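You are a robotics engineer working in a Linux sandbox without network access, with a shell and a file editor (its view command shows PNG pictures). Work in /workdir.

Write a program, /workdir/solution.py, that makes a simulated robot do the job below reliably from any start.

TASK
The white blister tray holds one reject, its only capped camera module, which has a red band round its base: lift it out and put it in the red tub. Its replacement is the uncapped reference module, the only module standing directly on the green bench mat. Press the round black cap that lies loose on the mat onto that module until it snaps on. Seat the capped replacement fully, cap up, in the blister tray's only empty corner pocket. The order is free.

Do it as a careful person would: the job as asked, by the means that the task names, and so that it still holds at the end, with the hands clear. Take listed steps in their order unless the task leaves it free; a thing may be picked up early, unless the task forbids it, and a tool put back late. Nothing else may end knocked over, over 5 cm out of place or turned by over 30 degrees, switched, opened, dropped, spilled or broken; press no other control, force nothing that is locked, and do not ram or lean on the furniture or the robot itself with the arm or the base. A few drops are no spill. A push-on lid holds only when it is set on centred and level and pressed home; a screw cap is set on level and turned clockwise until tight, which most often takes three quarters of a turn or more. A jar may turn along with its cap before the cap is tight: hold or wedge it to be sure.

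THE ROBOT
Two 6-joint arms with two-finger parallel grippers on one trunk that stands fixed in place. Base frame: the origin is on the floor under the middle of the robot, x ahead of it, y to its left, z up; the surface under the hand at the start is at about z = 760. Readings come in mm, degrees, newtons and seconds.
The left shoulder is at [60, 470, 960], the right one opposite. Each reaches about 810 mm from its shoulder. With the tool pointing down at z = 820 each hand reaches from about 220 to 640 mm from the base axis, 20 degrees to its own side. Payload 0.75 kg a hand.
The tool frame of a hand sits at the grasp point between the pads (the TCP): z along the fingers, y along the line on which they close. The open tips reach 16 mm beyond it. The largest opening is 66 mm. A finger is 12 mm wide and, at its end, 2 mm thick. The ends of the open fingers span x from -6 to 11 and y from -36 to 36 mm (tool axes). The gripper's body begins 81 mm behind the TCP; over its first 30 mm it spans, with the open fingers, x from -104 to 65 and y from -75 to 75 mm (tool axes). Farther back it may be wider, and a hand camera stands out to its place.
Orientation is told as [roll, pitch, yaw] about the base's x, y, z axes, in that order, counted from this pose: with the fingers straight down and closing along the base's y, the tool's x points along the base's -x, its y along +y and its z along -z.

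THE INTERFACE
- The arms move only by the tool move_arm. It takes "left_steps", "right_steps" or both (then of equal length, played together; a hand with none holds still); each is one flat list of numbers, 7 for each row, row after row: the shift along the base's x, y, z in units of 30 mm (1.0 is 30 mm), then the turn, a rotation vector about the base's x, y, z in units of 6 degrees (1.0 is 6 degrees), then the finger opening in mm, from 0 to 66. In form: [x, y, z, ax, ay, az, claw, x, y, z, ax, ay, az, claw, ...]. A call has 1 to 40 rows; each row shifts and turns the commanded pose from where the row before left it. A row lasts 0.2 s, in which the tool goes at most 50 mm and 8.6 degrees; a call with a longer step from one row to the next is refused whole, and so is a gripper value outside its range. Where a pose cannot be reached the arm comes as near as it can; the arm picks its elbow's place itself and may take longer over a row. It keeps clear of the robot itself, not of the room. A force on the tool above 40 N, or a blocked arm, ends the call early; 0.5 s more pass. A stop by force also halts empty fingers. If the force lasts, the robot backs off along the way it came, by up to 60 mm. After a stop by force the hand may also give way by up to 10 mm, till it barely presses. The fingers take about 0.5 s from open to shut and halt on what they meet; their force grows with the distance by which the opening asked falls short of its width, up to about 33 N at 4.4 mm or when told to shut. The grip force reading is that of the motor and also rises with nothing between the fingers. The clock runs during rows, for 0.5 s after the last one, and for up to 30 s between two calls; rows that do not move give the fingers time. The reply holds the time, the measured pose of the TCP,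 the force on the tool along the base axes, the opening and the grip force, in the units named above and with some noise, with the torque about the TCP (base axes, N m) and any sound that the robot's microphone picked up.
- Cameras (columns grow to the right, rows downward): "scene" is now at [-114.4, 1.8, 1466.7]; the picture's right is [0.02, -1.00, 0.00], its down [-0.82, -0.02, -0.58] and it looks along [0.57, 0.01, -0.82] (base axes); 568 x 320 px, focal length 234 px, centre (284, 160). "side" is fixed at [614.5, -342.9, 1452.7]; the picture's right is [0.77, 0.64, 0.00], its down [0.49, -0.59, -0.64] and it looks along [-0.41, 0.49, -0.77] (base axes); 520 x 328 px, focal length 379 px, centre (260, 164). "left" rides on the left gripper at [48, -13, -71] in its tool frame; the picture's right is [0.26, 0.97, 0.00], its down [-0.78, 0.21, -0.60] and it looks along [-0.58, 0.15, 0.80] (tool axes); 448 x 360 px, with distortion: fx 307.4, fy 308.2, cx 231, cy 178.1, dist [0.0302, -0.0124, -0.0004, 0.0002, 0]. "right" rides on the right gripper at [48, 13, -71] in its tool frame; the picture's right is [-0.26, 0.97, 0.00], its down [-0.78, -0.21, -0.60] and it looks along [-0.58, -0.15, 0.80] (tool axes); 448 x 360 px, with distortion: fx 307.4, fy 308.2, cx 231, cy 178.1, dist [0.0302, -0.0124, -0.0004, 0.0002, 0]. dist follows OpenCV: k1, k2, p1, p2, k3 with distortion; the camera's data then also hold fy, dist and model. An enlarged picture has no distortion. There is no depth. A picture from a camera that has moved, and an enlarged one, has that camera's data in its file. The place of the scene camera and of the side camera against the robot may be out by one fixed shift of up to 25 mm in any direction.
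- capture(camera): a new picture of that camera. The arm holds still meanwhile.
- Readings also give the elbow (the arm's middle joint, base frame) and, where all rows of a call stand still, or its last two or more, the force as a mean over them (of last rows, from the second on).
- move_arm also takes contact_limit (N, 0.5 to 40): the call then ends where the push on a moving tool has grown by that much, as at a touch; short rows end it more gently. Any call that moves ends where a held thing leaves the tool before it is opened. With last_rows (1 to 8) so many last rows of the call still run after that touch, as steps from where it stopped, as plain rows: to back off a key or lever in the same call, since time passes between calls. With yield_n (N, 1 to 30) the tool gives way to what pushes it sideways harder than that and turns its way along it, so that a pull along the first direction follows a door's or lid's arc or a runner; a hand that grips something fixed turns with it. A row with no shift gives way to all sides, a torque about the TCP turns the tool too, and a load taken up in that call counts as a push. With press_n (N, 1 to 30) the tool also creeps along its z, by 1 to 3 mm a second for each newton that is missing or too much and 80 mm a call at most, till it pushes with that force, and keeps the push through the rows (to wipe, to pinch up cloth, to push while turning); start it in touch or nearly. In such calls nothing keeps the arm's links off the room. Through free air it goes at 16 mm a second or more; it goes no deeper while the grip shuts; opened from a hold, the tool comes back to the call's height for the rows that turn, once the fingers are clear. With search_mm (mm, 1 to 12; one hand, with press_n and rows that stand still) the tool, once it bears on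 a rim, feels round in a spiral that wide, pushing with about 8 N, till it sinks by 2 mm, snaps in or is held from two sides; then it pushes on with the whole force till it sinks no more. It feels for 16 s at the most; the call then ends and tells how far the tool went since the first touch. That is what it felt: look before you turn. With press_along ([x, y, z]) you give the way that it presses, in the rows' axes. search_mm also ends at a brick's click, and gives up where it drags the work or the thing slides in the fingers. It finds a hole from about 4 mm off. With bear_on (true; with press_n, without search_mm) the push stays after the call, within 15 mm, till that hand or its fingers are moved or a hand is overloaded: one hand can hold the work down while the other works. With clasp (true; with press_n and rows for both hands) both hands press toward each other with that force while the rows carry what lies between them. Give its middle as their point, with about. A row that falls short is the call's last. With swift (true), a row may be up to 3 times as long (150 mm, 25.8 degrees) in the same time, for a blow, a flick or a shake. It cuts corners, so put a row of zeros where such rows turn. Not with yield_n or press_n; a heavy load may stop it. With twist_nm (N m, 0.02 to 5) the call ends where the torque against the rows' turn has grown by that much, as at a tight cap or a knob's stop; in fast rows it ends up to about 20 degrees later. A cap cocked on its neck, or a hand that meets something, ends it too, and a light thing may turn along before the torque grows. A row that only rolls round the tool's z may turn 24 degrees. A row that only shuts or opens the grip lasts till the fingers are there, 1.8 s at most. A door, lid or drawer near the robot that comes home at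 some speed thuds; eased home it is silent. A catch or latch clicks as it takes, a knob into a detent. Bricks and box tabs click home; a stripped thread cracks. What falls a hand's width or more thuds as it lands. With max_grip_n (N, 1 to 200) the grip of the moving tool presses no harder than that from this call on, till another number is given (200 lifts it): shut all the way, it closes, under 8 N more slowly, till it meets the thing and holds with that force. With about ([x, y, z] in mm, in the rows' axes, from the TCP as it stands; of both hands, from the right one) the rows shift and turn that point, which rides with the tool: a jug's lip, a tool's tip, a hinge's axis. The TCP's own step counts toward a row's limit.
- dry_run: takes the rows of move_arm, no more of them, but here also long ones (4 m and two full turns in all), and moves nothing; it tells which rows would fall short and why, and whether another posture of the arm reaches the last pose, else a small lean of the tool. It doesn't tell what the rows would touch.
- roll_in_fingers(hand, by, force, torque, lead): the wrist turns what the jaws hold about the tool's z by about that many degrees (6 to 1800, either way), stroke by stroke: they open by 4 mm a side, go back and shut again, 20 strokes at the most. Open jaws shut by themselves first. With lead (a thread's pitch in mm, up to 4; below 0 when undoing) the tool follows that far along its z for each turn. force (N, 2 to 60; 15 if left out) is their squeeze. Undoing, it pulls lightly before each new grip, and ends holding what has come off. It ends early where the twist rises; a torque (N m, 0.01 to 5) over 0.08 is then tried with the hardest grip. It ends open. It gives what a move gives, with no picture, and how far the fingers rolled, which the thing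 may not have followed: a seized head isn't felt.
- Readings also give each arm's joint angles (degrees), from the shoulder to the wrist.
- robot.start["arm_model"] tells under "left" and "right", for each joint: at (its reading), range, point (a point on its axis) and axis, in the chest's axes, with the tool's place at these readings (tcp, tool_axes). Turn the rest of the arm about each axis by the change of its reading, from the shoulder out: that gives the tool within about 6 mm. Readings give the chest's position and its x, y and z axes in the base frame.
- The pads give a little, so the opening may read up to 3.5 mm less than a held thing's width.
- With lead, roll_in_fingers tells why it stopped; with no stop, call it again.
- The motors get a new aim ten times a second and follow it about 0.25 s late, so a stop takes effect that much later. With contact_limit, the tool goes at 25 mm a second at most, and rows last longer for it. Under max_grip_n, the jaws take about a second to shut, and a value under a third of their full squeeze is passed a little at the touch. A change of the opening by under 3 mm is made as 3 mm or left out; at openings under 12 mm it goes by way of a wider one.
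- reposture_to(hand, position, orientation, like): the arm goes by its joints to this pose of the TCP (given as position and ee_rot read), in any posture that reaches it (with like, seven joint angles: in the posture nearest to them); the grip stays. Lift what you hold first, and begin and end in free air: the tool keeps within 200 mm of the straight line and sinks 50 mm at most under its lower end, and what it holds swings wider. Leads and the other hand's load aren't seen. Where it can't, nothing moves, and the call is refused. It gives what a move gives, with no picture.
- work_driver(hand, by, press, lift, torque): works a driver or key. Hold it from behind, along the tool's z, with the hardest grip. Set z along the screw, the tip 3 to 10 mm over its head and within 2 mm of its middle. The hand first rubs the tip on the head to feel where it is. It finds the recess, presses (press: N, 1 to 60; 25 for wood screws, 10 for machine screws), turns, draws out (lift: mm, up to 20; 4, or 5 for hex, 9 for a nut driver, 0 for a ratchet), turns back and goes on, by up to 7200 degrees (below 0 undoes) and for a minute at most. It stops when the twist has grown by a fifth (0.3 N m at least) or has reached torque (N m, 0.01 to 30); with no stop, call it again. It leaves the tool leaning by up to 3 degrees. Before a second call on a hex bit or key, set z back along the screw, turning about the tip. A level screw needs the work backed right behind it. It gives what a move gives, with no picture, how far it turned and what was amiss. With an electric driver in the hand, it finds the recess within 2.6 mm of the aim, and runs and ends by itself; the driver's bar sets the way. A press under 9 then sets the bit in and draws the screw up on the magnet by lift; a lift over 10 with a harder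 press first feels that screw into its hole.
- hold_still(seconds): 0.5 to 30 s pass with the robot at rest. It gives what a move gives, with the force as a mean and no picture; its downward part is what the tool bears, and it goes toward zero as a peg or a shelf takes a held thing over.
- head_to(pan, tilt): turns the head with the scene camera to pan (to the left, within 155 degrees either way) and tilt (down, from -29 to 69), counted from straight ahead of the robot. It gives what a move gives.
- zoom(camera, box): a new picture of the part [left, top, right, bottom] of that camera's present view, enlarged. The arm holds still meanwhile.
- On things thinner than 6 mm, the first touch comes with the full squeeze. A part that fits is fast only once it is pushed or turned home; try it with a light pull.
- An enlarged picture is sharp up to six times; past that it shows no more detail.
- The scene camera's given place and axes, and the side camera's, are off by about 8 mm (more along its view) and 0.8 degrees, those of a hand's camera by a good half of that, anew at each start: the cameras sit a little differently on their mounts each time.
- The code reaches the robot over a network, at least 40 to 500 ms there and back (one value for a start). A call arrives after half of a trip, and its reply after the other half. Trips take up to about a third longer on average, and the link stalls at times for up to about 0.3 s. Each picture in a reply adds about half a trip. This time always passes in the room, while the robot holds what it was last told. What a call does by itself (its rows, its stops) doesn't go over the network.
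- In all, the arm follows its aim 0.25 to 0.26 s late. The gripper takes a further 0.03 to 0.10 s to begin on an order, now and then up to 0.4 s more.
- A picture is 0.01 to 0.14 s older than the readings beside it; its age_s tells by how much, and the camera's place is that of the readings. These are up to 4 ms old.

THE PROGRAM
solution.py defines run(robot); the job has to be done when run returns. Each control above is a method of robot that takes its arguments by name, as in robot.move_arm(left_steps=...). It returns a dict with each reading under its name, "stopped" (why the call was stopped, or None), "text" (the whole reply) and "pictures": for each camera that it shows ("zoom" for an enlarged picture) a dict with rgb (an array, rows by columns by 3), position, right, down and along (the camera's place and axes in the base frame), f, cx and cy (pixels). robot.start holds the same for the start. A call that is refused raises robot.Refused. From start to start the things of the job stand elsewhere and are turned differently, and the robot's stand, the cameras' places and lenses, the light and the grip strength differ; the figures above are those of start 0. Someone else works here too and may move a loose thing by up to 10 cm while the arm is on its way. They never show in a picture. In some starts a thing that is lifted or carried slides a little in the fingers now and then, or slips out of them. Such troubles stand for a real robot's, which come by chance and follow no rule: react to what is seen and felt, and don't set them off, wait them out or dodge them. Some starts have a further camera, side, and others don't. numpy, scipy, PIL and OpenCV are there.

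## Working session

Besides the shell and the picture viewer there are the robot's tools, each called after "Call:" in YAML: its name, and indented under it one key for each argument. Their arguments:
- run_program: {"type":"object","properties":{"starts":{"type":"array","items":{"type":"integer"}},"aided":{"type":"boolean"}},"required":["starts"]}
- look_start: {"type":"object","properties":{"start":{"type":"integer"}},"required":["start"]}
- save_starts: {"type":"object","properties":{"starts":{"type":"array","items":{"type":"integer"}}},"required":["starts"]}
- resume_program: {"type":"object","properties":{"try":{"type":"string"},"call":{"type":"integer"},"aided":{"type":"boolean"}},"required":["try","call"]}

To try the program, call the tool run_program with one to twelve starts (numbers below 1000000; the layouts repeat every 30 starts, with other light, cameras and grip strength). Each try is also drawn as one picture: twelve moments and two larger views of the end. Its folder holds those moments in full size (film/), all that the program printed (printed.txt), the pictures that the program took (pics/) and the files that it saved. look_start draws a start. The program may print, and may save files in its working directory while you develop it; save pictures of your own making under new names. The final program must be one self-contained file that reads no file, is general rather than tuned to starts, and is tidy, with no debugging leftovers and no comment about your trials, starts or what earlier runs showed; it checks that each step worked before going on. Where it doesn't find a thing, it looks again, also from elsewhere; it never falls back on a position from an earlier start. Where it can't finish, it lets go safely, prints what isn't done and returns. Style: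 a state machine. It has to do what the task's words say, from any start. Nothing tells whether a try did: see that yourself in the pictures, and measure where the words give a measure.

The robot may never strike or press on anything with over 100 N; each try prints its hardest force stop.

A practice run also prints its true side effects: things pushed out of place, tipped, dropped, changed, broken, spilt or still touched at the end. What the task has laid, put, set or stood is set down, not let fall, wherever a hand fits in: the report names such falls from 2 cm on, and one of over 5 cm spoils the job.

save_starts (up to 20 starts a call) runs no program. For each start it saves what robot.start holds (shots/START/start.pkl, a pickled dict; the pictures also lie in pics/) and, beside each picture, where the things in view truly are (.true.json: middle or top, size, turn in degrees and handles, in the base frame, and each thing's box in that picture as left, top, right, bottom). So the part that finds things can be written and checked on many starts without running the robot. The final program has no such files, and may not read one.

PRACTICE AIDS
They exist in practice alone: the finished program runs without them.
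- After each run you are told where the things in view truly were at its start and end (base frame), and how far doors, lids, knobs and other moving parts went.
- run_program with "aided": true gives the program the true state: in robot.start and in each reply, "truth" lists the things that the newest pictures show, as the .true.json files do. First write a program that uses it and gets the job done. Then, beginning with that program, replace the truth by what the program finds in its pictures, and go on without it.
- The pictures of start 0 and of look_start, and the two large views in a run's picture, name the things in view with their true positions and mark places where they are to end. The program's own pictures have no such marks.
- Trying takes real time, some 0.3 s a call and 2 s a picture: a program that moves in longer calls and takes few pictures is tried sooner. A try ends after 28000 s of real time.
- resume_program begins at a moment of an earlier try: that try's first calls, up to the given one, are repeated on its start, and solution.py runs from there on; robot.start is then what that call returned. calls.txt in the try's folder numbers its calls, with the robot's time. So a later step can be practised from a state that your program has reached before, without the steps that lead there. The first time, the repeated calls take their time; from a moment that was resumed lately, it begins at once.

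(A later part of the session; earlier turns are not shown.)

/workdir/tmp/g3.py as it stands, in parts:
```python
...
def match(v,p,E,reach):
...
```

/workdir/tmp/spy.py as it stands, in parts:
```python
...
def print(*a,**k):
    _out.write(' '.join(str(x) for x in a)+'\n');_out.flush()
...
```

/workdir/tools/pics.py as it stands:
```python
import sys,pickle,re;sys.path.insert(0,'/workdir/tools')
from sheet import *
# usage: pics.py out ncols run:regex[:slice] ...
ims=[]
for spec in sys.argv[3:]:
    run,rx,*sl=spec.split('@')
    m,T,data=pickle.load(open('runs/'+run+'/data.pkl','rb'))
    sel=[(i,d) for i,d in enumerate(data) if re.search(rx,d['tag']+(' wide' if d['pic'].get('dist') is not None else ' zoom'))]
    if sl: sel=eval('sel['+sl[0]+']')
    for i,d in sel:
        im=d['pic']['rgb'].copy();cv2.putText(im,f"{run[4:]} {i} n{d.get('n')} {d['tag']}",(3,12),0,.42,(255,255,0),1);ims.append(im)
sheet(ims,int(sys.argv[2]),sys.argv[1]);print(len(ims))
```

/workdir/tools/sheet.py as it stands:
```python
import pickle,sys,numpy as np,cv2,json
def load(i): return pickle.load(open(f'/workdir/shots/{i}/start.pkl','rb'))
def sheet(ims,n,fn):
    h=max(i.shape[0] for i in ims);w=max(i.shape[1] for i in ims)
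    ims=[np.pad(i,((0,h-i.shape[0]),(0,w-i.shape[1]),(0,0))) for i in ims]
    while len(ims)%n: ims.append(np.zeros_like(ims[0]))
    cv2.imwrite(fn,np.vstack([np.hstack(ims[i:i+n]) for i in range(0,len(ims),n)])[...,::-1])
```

```bash
cd /workdir && grep -n "== " runs/018_start6/log.txt | head -40; awk '/== PICK_UP/{c++} c>=3' runs/018_start6/log.txt | cut -c1-160 | head -90
```

```text
1:== SURVEY t=0/0
7:== PICK_UP t=3/6
19:== PRESS_CAP t=38/6
33:== RECOVER t=60/6
41:== SURVEY t=84/6
47:== PICK_UP t=88/6
58:== PASS_ON t=118/6
62:== SURVEY t=136/6
68:== PICK_UP t=140/6
79:== PRESS_CAP t=168/6
97:== SURVEY t=204/6
102:== PICK_UP t=207/6
113:== SEAT t=234/6
133:== SURVEY t=275/6
137:== PICK_UP t=279/6
150:== RECOVER t=279/308
151:== SURVEY t=279/312
== PICK_UP t=140/6
  cand loose cap [ 339.74   31.58  762.71] [ 335.75   36.86  763.97] [ 0.04 -0.03  1.00] 1.0
  take [ 27.73   9.53 -40.15] [ 0.04 -0.03  1.00] (8, 1.0)
  take [ 17.46   7.07 -29.47] [ 0.04 -0.03  1.00] (3, 1.0)
    adv left [  7.32   2.07 -10.34] [ 0.73 -1.09 -0.06] 512
  take [  9.75   5.51 -19.24] [ 0.04 -0.03  1.00] (3, 0.99)
    adv left [ 4.54  2.90 -9.75] [ 0.73 -0.54  0.85] 517
  take [  4.91   2.85 -10.76] [ 0.04 -0.03  1.00] (3, 0.98)
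    adv left [  4.51   2.52 -11.02] [-0.40 -0.15  1.02] 522
  grip 23.0 32.9
  held [ 4.52 -0.70 20.17] [ 0.04  0.03 -0.00] 23.0
== PRESS_CAP t=168/6
  cand replacement [ 469.19  194.05  771.97] [ 472.56  192.89  763.03] [ 0.03 -0.01  1.00] 0.9
  press [-27.41  -6.54  63.47] [ 0.01  0.01 -0.00] (8, 0.81) T[-30  13  59] 0 1
  press [-15.33  -6.24  51.30] [ 0.01 -0.00 -0.00] (3, 0.84) T[-20   5  47] 0 0
    adv left [  7.36   2.67 -11.23] [ 0.14 -1.05  0.33] 496
  press [-8.82 -4.91 40.33] [ 0.01 -0.00 -0.00] (3, 0.84) T[-13   2  36] 0 0
    adv left [ 4.88  3.09 -9.28] [-0.69  0.72 -0.62] 501
  press [-5.49 -1.14 30.68] [ 0.01 -0.00 -0.00] (3, 0.82) T[-7  3 26] 0 0
    adv left [ 4.44  0.58 -6.14] [ 0.69 -0.49 -0.46] 505
  press [-0.61 -1.08 23.86] [ 0.01 -0.00 -0.00] (3, 0.83) T[-3  0 19] 0 0
    adv left [ 2.65  2.39 -6.62] [ 0.53  0.58  0.12] 508
  press [  1.76   1.83  17.55] [ 0.02 -0.00 -0.00] (3, 0.8) T[  2   1  13] 0 0
    snk left [-0.11 -0.04 -3.13] [ 2.38  0.24  1.63] 508
  press [  1.95   1.79  16.09] [ 0.01 -0.00 -0.00] (3, 0.81) T[  2   1  12] 0 0
  push 3 [ 483.60  187.60  792.20] [ 3.80 -3.50  7.40] False
  push 6 [ 483.20  188.20  791.70] [ 8.80 -6.60 12.90] False
   !! 125 heard: snap
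  push 9 [ 482.40  188.90  790.80] [ 3.90 -3.30 16.30] True
== SURVEY t=204/6
  tub [ 360.00  157.50  760.00] 0.94 1.0
  identify [ 474.00  171.50  768.00] 0.9 0.5 0.02
survey [ 544.59 -177.46  771.00] [ 360.00  157.50  760.00] CAPPED[ 472  172]
route left 3.5 SEAT 32 [(509, -15), (672, 0)]
== PICK_UP t=207/6
  cand capped module [ 479.78  183.47  771.03] [ 477.63  185.32  773.21] [ 0.04  0.02  1.00] 0.87
  take [ 20.78  17.76 -39.93] [ 0.04  0.02  1.00] (3, 0.96)
  take [ 12.44  10.95 -30.41] [ 0.04  0.02  1.00] (3, 0.96)
    adv left [  5.35   1.76 -10.99] [-0.07 -0.43  0.09] 499
  take [  8.30   8.17 -19.91] [ 0.04  0.02  1.00] (3, 0.95)
    adv left [  5.29   2.64 -10.36] [ 0.04  0.02  0.46] 504
  take [ 4.36  4.00 -9.90] [ 0.04  0.02  1.00] (3, 0.94)
    adv left [  5.08   2.16 -10.13] [-0.12 -0.74  0.43] 509
  grip 23.0 32.9
  held [ 3.66 -0.02 20.32] [-0.01  0.00  0.00] 23.0
== SEAT t=234/6
  tray [ 551.76 -146.44  761.77] [ 0.04 -0.03  1.00] 0.77
  seat [-29.90  -9.10  42.42] [ 0.02 -0.00 -0.00] 0.73 T[-24  23  62] None 1
  seat [-14.76  -6.83  30.40] [ 0.00 -0.01  0.00] 0.71 T[-14  11  51] None 1
    adv left [  5.93   2.45 -10.40] [ 0.11  0.58 -1.80] 647
  seat [-9.69 -3.98 18.13] [ 0.01 -0.01  0.00] 0.74 T[-9  7 38] None 1
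    adv left [ 4.84  1.52 -7.13] [-0.54 -1.43 -0.07] 652
  seat [-5.56 -3.69 10.63] [ 0.01 -0.01  0.00] 0.7 T[-6  4 31] None 1
    adv left [ 3.63  2.64 -6.13] [ 0.77  0.76  1.93] 655
  seat [-1.14 -0.10  6.15] [ 0.00 -0.01  0.00] 0.65 T[  0   2  27] None 0
    adv left [ 1.64  0.09 -8.88] [-1.34  0.18  0.58] 658
  seat [-1.26 -0.05 -2.43] [ 0.01 -0.01 -0.00] 0.66 T[  0   2  19] None 1
    snk left [-0.15 -0.12 -3.49] [-0.67 -0.89 -1.91] 656
  lower 5.4 [-2.20  4.30  4.50]
    snk left [-0.15 -0.12 -3.49] [ 0.15  0.12  0.69] 655
  lower 2.8 [ 4.80 -4.70  6.90]
    snk left [-0.15 -0.12 -3.49] [ 0.82  0.39  2.79] 655
  lower 0.7 [ 3.30 -3.90  9.40]
  seat [ -1.98  -1.75 -10.37] [ 0.00 -0.02  0.00] 0.69 T[-2  1 10] None 0
  push 3 [431.40 -70.30 788.10] [ 3.80 -3.50 12.20] False
== SURVEY t=275/6
  tub [ 360.00  157.50  760.00] 0.95 1.0
survey [ 544.24 -177.40  771.00] [ 360.00  157.50  760.00]
route right 4.0 DISCARD 40 [(479, -15), (695, 0)]
== PICK_UP t=279/6
right fingers 0.95 [ 2.86  0.72 -0.49]
  tray [ 561.62 -161.89  783.32] [-0.07  0.08  0.99] 0.82
  take [ 10.96  13.36 -48.71] [-0.05  0.09  0.99] (8, 0.92)
  take [ 11.95  16.68 -31.11] [-0.06  0.08  0.99] (3, 0.97)
    adv right [  6.27   6.07 -12.46] [-4.05 -0.01 -3.84] 476
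  take [ 13.04  10.66 -14.54] [-0.06  0.08  1.00] (3, 0.93)
    adv right [10.37  3.73 -5.53] [-0.03  0.31 -0.17] 482
  take [ 4.24  3.55 -9.24] [-0.06  0.08  0.99] (3, 0.95)
    adv right [ 4.78  1.49 -9.54] [-0.21 -0.22  0.44] 487
  grip 22.7 32.7
   !! stopped 197 stopped in row 6 (right hand): the held thing left the tool; the commanded pose is now the measured one
PICK_UP: the right arm was stopped: stopped in row 6 (right hand): the held thing left the tool; the commanded pose is now the measured one
== RECOVER t=279/308
== SURVEY t=279/312
  tub [ 360.00  157.50  760.00] 0.95 1.0
survey [ 544.50 -177.40  771.00] [ 360.00  157.50  760.00]
SURVEY: the reject and the tub are not both in sight
calls 204 pics 93 cpu 21
```

```bash
cd /workdir && sed -n 1,60p runs/018_start6/log.txt | cut -c1-160; python3 tools/pics.py tmp/a.png 4 '018_start6@.@-12:'
```

```text
== SURVEY t=0/0
  tub [ 355.00   92.50  760.00] 0.95 1.0
  identify [ 469.50  170.00  768.00] 0.42 0.59 1.0
  identify [ 460.50  120.50  768.00] 0.89 0.42 1.0
survey [ 544.70 -177.50  771.00] [ 355.00   92.50  760.00] MODULE[ 470  168] CAP[ 460  121]
route left 2.8 PRESS_CAP 12 [(531, -15), (510, -15)]
== PICK_UP t=3/6
left fingers 0.99 [ 1.06 -0.65 -6.05]
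  cand loose cap [ 464.80  140.62  768.00] [ 462.40  141.59  767.35] [ 0.05 -0.02  1.00] 1.0
  take [ 22.99  17.90 -45.35] [ 0.04 -0.02  1.00] (8, 0.97)
  take [ 16.04  12.37 -29.63] [ 0.05 -0.02  1.00] (3, 0.97)
    adv left [  8.49   2.71 -10.62] [ 1.65  0.09 -1.48] 520
  take [  7.64   6.71 -18.18] [ 0.04 -0.02  1.00] (3, 0.94)
    adv left [ 3.87  1.90 -8.67] [-0.34  0.73  0.37] 526
  take [  5.15   3.18 -10.21] [ 0.04 -0.02  1.00] (3, 0.95)
    adv left [  5.36   1.36 -10.50] [-0.32 -0.74 -0.20] 531
  grip 24.3 33.7
  held [ 3.74 -0.02 16.87] [-0.04 -0.02  0.00] 24.3
== PRESS_CAP t=38/6
  cand replacement [ 466.53  191.09  775.35] [ 472.25  190.05  765.27] [ 0.03 -0.01  1.00] 0.89
  press [-26.69  -8.22  61.97] [ 0.01  0.00 -0.00] (8, 0.88) T[-30  10  58] 0 0
  press [-14.83  -6.14  51.51] [-0.00 -0.00  0.00] (3, 0.91) T[-19   5  47] 0 0
    adv left [  6.79   2.47 -11.50] [-0.16  0.43  0.90] 499
  press [-9.12 -4.10 40.71] [-0.00 -0.00  0.00] (3, 0.9) T[-12   3  36] 0 0
    adv left [ 5.15  2.16 -9.70] [ 0.91  0.67 -1.00] 504
  press [-3.99 -1.30 30.29] [ 0.00 -0.00 -0.00] (3, 0.88) T[-6  2 26] 0 0
    adv left [ 2.92  0.66 -5.79] [ 0.99 -0.54  0.19] 508
  press [-0.35 -1.01 24.51] [-0.00 -0.00  0.00] (3, 0.86) T[-2  0 20] 0 0
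    adv left [ 2.07  2.03 -7.28] [ 0.69 -1.12  2.88] 511
  press [ 1.39 -0.38 17.32] [-0.01 -0.00  0.00] (16, 0.59) T[  0   0  15] 6 1
    snk left [-0.14 -0.05 -2.85] [ 2.52  0.82  2.35] 512
PRESS_CAP: the replacement is no longer where it was
== RECOVER t=60/6
    adv left [  7.73   2.45 -14.72] [-2.51  0.64 -0.58] 518
    snk left [ 0.00  0.00 -3.50] [ 1.01  0.18  0.70] 516
  lower 2.8 [ 3.20 -1.60  5.10]
    snk left [ 0.00  0.00 -3.50] [-0.59 -0.22  1.40] 517
  lower 2.1 [-8.20  5.40  6.50]
    snk left [ 0.00  0.00 -3.50] [ 0.86  0.05  3.60] 516
  lower -0.1 [-1.30  0.80 12.10]
== SURVEY t=84/6
  tub [ 360.00  157.50  760.00] 0.94 1.0
  identify [ 472.50  170.00  768.00] 0.48 0.51 1.0
  identify [ 447.00  129.50  768.00] 0.9 0.42 0.02
survey [ 544.59 -177.46  771.00] [ 360.00  157.50  760.00] MODULE[ 471  171] CAPPED[ 439  128]
route left 4.0 PASS_ON 12 [(511, 0), (538, 0)]
== PICK_UP t=88/6
  cand capped module [ 451.59  151.96  773.27] [ 451.01  152.07  766.69] [ 0.04 -0.02  1.00] 0.73
  take [ 29.90  10.29 -41.96] [ 0.05 -0.02  1.00] (8, 0.76)
  take [ 16.51   7.46 -32.25] [ 0.04 -0.02  1.00] (3, 0.77)
    adv left [  6.47   2.15 -13.03] [-0.89  0.51 -1.47] 505
  take [ 11.55   4.39 -18.08] [ 0.05 -0.02  1.00] (3, 0.76)
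    adv left [ 6.32  1.50 -8.72] [-0.49  0.69 -0.68] 510
  take [ 6.08  1.99 -8.79] [ 0.05 -0.02  1.00] (3, 0.75)
    adv left [ 5.72  1.52 -9.12] [-0.10 -0.19 -0.68] 515
  grip 23.0 33.1
  held [ 3.16 -0.33 16.68] [-0.00  0.01  0.00] 23.0
== PASS_ON t=118/6
    adv left [  9.65   3.56 -14.15] [ 0.28 -0.63  0.65] 522
    snk left [ 0.00  0.00 -3.50] [ 2.06 -0.12  2.20] 522
12
```

View /workdir/tmp/a.png

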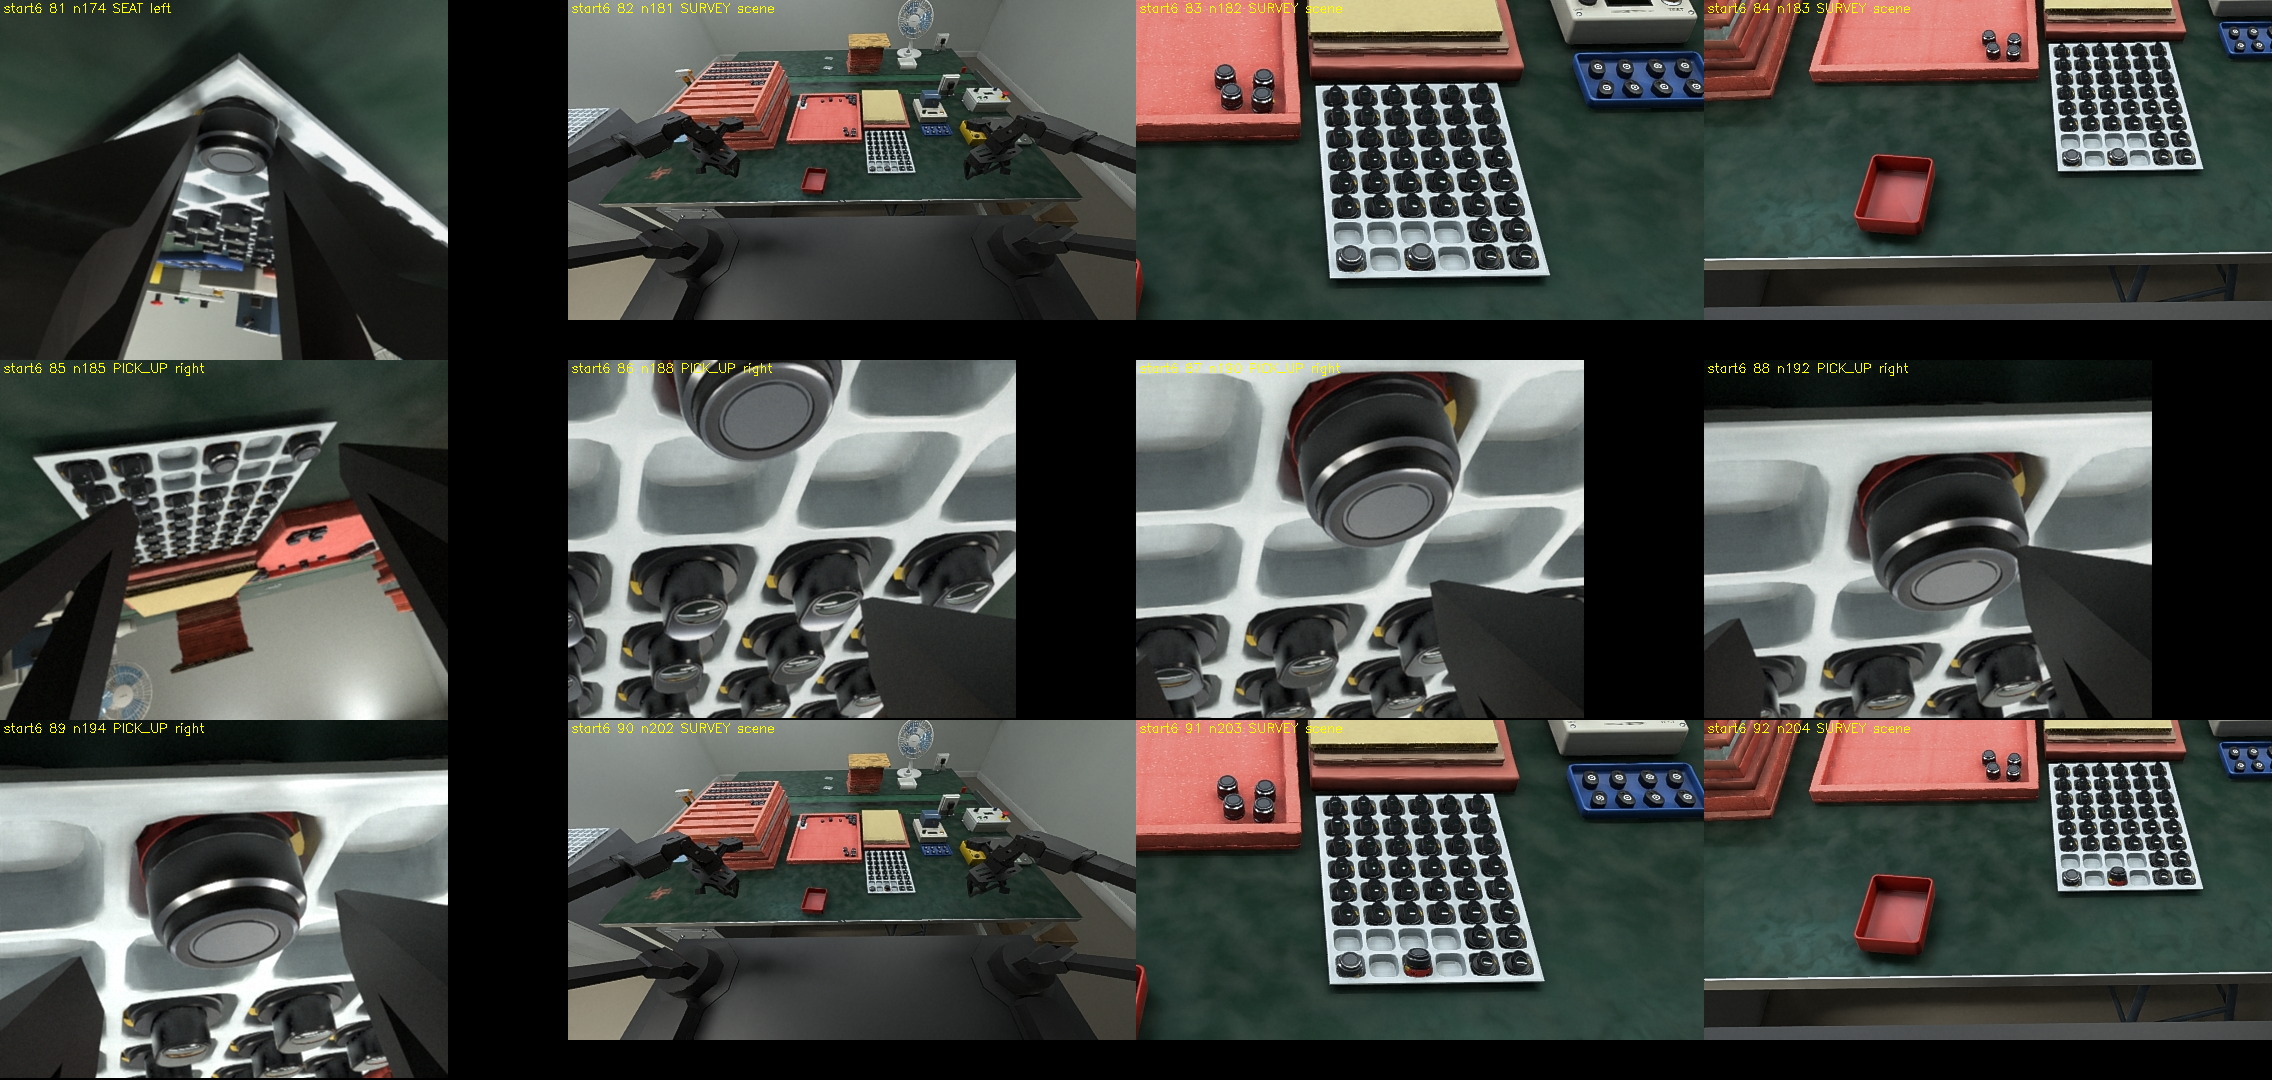

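```bash
cd /workdir && cat > tools/advstats.py <<'EOF'
import sys,re,glob,numpy as np
np.set_printoptions(precision=2,suppress=True)
A={'adv':[],'snk':[]}
for pre in sys.argv[1:]:
  for d in glob.glob('/workdir/runs/'+pre+'*'):
    st=''
    for l in open(d+'/log.txt'):
        if l.startswith('=='): st=l.split()[1];k=0
        m=re.match(r'\s+(adv|snk) (\w+) \[(.*?)\] \[(.*?)\] (\d+)',l)
        if m:
            A[m[1]].append((st,m[2],k,np.array(m[3].split(),float),np.array(m[4].split(),float),int(m[5])));k+=1
for side in('left','right'):
  for k in range(4):
    r=[a for a in A['adv'] if a[1]==side and a[2]==k and a[0] in('PRESS_CAP','SEAT','PICK_UP') and not (a[0]=='PICK_UP' and k>2)]
    if r: e=np.array([a[4] for a in r]);print(side,k,len(r),'step',np.mean([a[3] for a in r],0),'med',np.median(e,0),'sd',e.std(0))
EOF
python3 tools/advstats.py 018; for s in 7 2 4 5 14; do echo "-- $s"; awk '/== PRESS_CAP/{f=1} /== SURVEY/{f=0} f' runs/018_start$s/log.txt | grep -E "press|push|snk" | awk 'NR>4' | sed -E 's/ +/ /g' | cut -c1-110; done
```

```text
left 0 20 step [  6.47   2.31 -11.96] med [-0.28 -0.3  -0.31] sd [1.92 0.91 1.74]
left 1 20 step [ 5.74  2.26 -8.85] med [-0.19 -0.08 -0.03] sd [0.54 0.63 0.59]
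left 2 20 step [ 4.15  1.77 -8.46] med [-0.01 -0.01 -0.18] sd [0.5  0.56 0.68]
left 3 9 step [ 3.18  1.24 -7.4 ] med [0.43 0.   0.24] sd [1.06 0.53 1.15]
right 0 14 step [  5.29   2.72 -12.38] med [-1.11 -0.57 -0.57] sd [1.18 1.01 1.08]
right 1 14 step [ 5.59  2.22 -9.12] med [-0.03 -0.03 -0.02] sd [0.66 0.47 0.46]
right 2 14 step [ 3.86  1.77 -8.99] med [-0.21 -0.18  0.  ] sd [0.99 0.37 0.62]
right 3 4 step [ 3.17  1.53 -7.15] med [ 0.03 -0.22 -0.15] sd [0.23 0.31 0.77]
-- 7
 press [-2.73 -1.72 25.19] [ 0.01 0.01 0.00] (3, 0.88) T[-2 2 21] 0 1
 press [ 1.53 -0.93 19.85] [ 0.01 0.02 0.00] (3, 0.88) T[ 2 -1 16] 1 1
 press [ 0.86 -2.51 37.78] [ 0.02 0.01 0.00] (3, 0.89) T[ 0 -1 34] 0 1
 press [-20.48 -10.30 65.88] [ 0.00 0.00 0.00] (3, 0.83) T[-20 12 64] 0 0
 press [-14.00 -6.91 57.12] [-0.01 0.00 -0.00] (3, 0.89) T[-13 8 55] 0 1
 press [-9.49 -4.35 39.97] [ 0.00 -0.00 -0.00] (3, 0.88) T[-9 6 37] 0 0
 press [-5.16 -3.10 30.98] [ 0.00 -0.00 -0.00] (3, 0.89) T[-5 3 27] 0 0
 press [-2.04 -1.35 24.61] [ 0.00 0.00 0.00] (3, 0.89) T[-2 1 20] 0 0
 press [-1.77 -2.74 42.12] [ 0.01 0.00 0.00] (3, 0.89) T[-2 1 39] 0 0
 press [-20.84 -11.45 66.59] [ 0.00 0.00 0.00] (3, 0.84) T[-21 11 65] 0 0
 press [-14.68 -7.84 54.89] [-0.00 0.00 0.00] (3, 0.88) T[-14 8 52] 0 0
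 press [-9.30 -4.04 41.87] [ 0.00 0.00 0.00] (3, 0.89) T[-8 6 38] 0 0
 press [-4.61 -2.95 31.62] [ 0.00 0.00 0.00] (3, 0.89) T[-5 3 28] 0 0
 press [-2.77 -1.85 24.75] [ 0.00 0.00 0.00] (3, 0.88) T[-3 2 21] 0 0
 press [ 1.77 -1.03 17.52] [-0.00 0.01 0.00] (3, 0.88) T[ 1 -1 13] 0 1
 snk left [ 0.03 0.21 -3.04] [-1.59 -0.23 -2.06] 633
 press [-0.05 -0.59 12.62] [ 0.00 0.00 0.00] (3, 0.81) T[ 0 0 8] 0 0
 push 3 [459.30 -18.60 791.40] [ 1.10 -2.20 10.30] False
 push 6 [458.80 -17.80 790.40] [-2.40 3.70 12.50] True
-- 2
 press [-2.20 -1.28 24.03] [ 0.01 0.00 0.00] (3, 0.9) T[-2 1 20] 0 0
 press [ 4.13 -1.07 20.22] [ 0.00 0.00 0.00] (3, 0.86) T[ 3 -3 16] 0 0
 press [ 4.80 -1.44 39.30] [ 0.01 -0.00 -0.00] (3, 0.95) T[ 4 -3 35] 0 0
 press [-21.01 -12.96 65.42] [ 0.01 0.00 0.00] (3, 0.89) T[-22 9 64] 0 0
 press [-14.80 -6.16 56.85] [-0.00 0.00 -0.00] (3, 0.91) T[-13 9 54] 0 0
 press [-8.87 -4.05 40.58] [-0.00 0.00 0.00] (3, 0.94) T[-8 5 37] 0 0
 press [-4.63 -3.39 31.50] [-0.00 0.00 0.00] (3, 0.93) T[-5 2 27] 0 0
 press [-2.44 -1.28 24.47] [-0.00 0.00 -0.00] (3, 0.91) T[-2 2 20] 0 0
 press [ 0.42 -0.29 17.25] [-0.00 0.00 0.00] (3, 0.83) T[ 1 0 13] 0 0
 snk left [ 0.04 0.14 -2.74] [-0.80 -0.66 -1.56] 633
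 press [-0.46 -0.33 13.26] [-0.00 0.00 0.00] (3, 0.72) T[ 1 0 8] 0 0
 push 3 [ 487.80 5.00 789.50] [ 12.70 -13.70 9.20] False
 push 6 [ 487.20 5.40 788.30] [ 9.60 -9.60 13.30] True
-- 4
 press [-3.29 -1.02 24.22] [ 0.02 -0.01 0.00] (3, 0.78) T[-4 1 20] 0 1
 press [ 0.47 1.83 16.96] [ 0.02 -0.01 0.00] (3, 0.86) T[ 1 0 13] 0 1
 snk left [ 0.02 -0.13 -2.52] [ 0.26 0.13 0.52] 603
 press [-0.22 1.74 15.14] [ 0.03 -0.01 0.00] (3, 0.89) T[ 0 1 11] 0 1
 push 3 [ 490.30 47.80 794.40] [ 1.40 -0.20 8.40] False
 push 6 [ 490.10 48.40 793.10] [ 15.70 -13.00 14.30] True
-- 5
 press [-1.92 -0.87 24.36] [ 0.01 -0.00 -0.00] (3, 0.87) T[-2 1 20] 0 1
 press [ 1.81 -0.20 17.43] [ 0.01 -0.00 -0.00] (3, 0.82) T[ 1 -1 13] 0 1
 snk left [-0.01 0.09 -2.95] [ 0.69 -0.67 2.05] 623
 press [ 1.67 -0.05 16.62] [ 0.01 0.00 -0.00] (3, 0.76) T[ 1 -1 12] 0 1
 push 3 [463.30 -4.20 790.20] [-1.50 1.20 7.50] False
 push 6 [463.20 -3.80 789.20] [ 7.40 -8.70 12.50] False
 push 9 [462.40 -3.00 788.60] [ 14.60 -17.10 18.60] True
-- 14
 press [-1.17 -1.09 25.22] [ 0.02 -0.00 -0.00] (3, 0.91) T[-1 1 21] 0 1
 press [ 1.08 -0.98 17.51] [ 0.02 0.00 -0.00] (3, 0.91) T[ 1 -1 13] 0 1
 snk left [-0.03 0.16 -3.05] [-0.75 -0.38 1.35] 479
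 press [-0.12 -1.17 16.05] [ 0.02 0.00 -0.00] (3, 0.92) T[ 0 -1 11] 0 1
 push 3 [ 395.60 131.50 789.80] [-3.30 3.30 7.30] False
 push 6 [ 395.20 131.70 788.40] [-1.80 1.60 12.60] True
```

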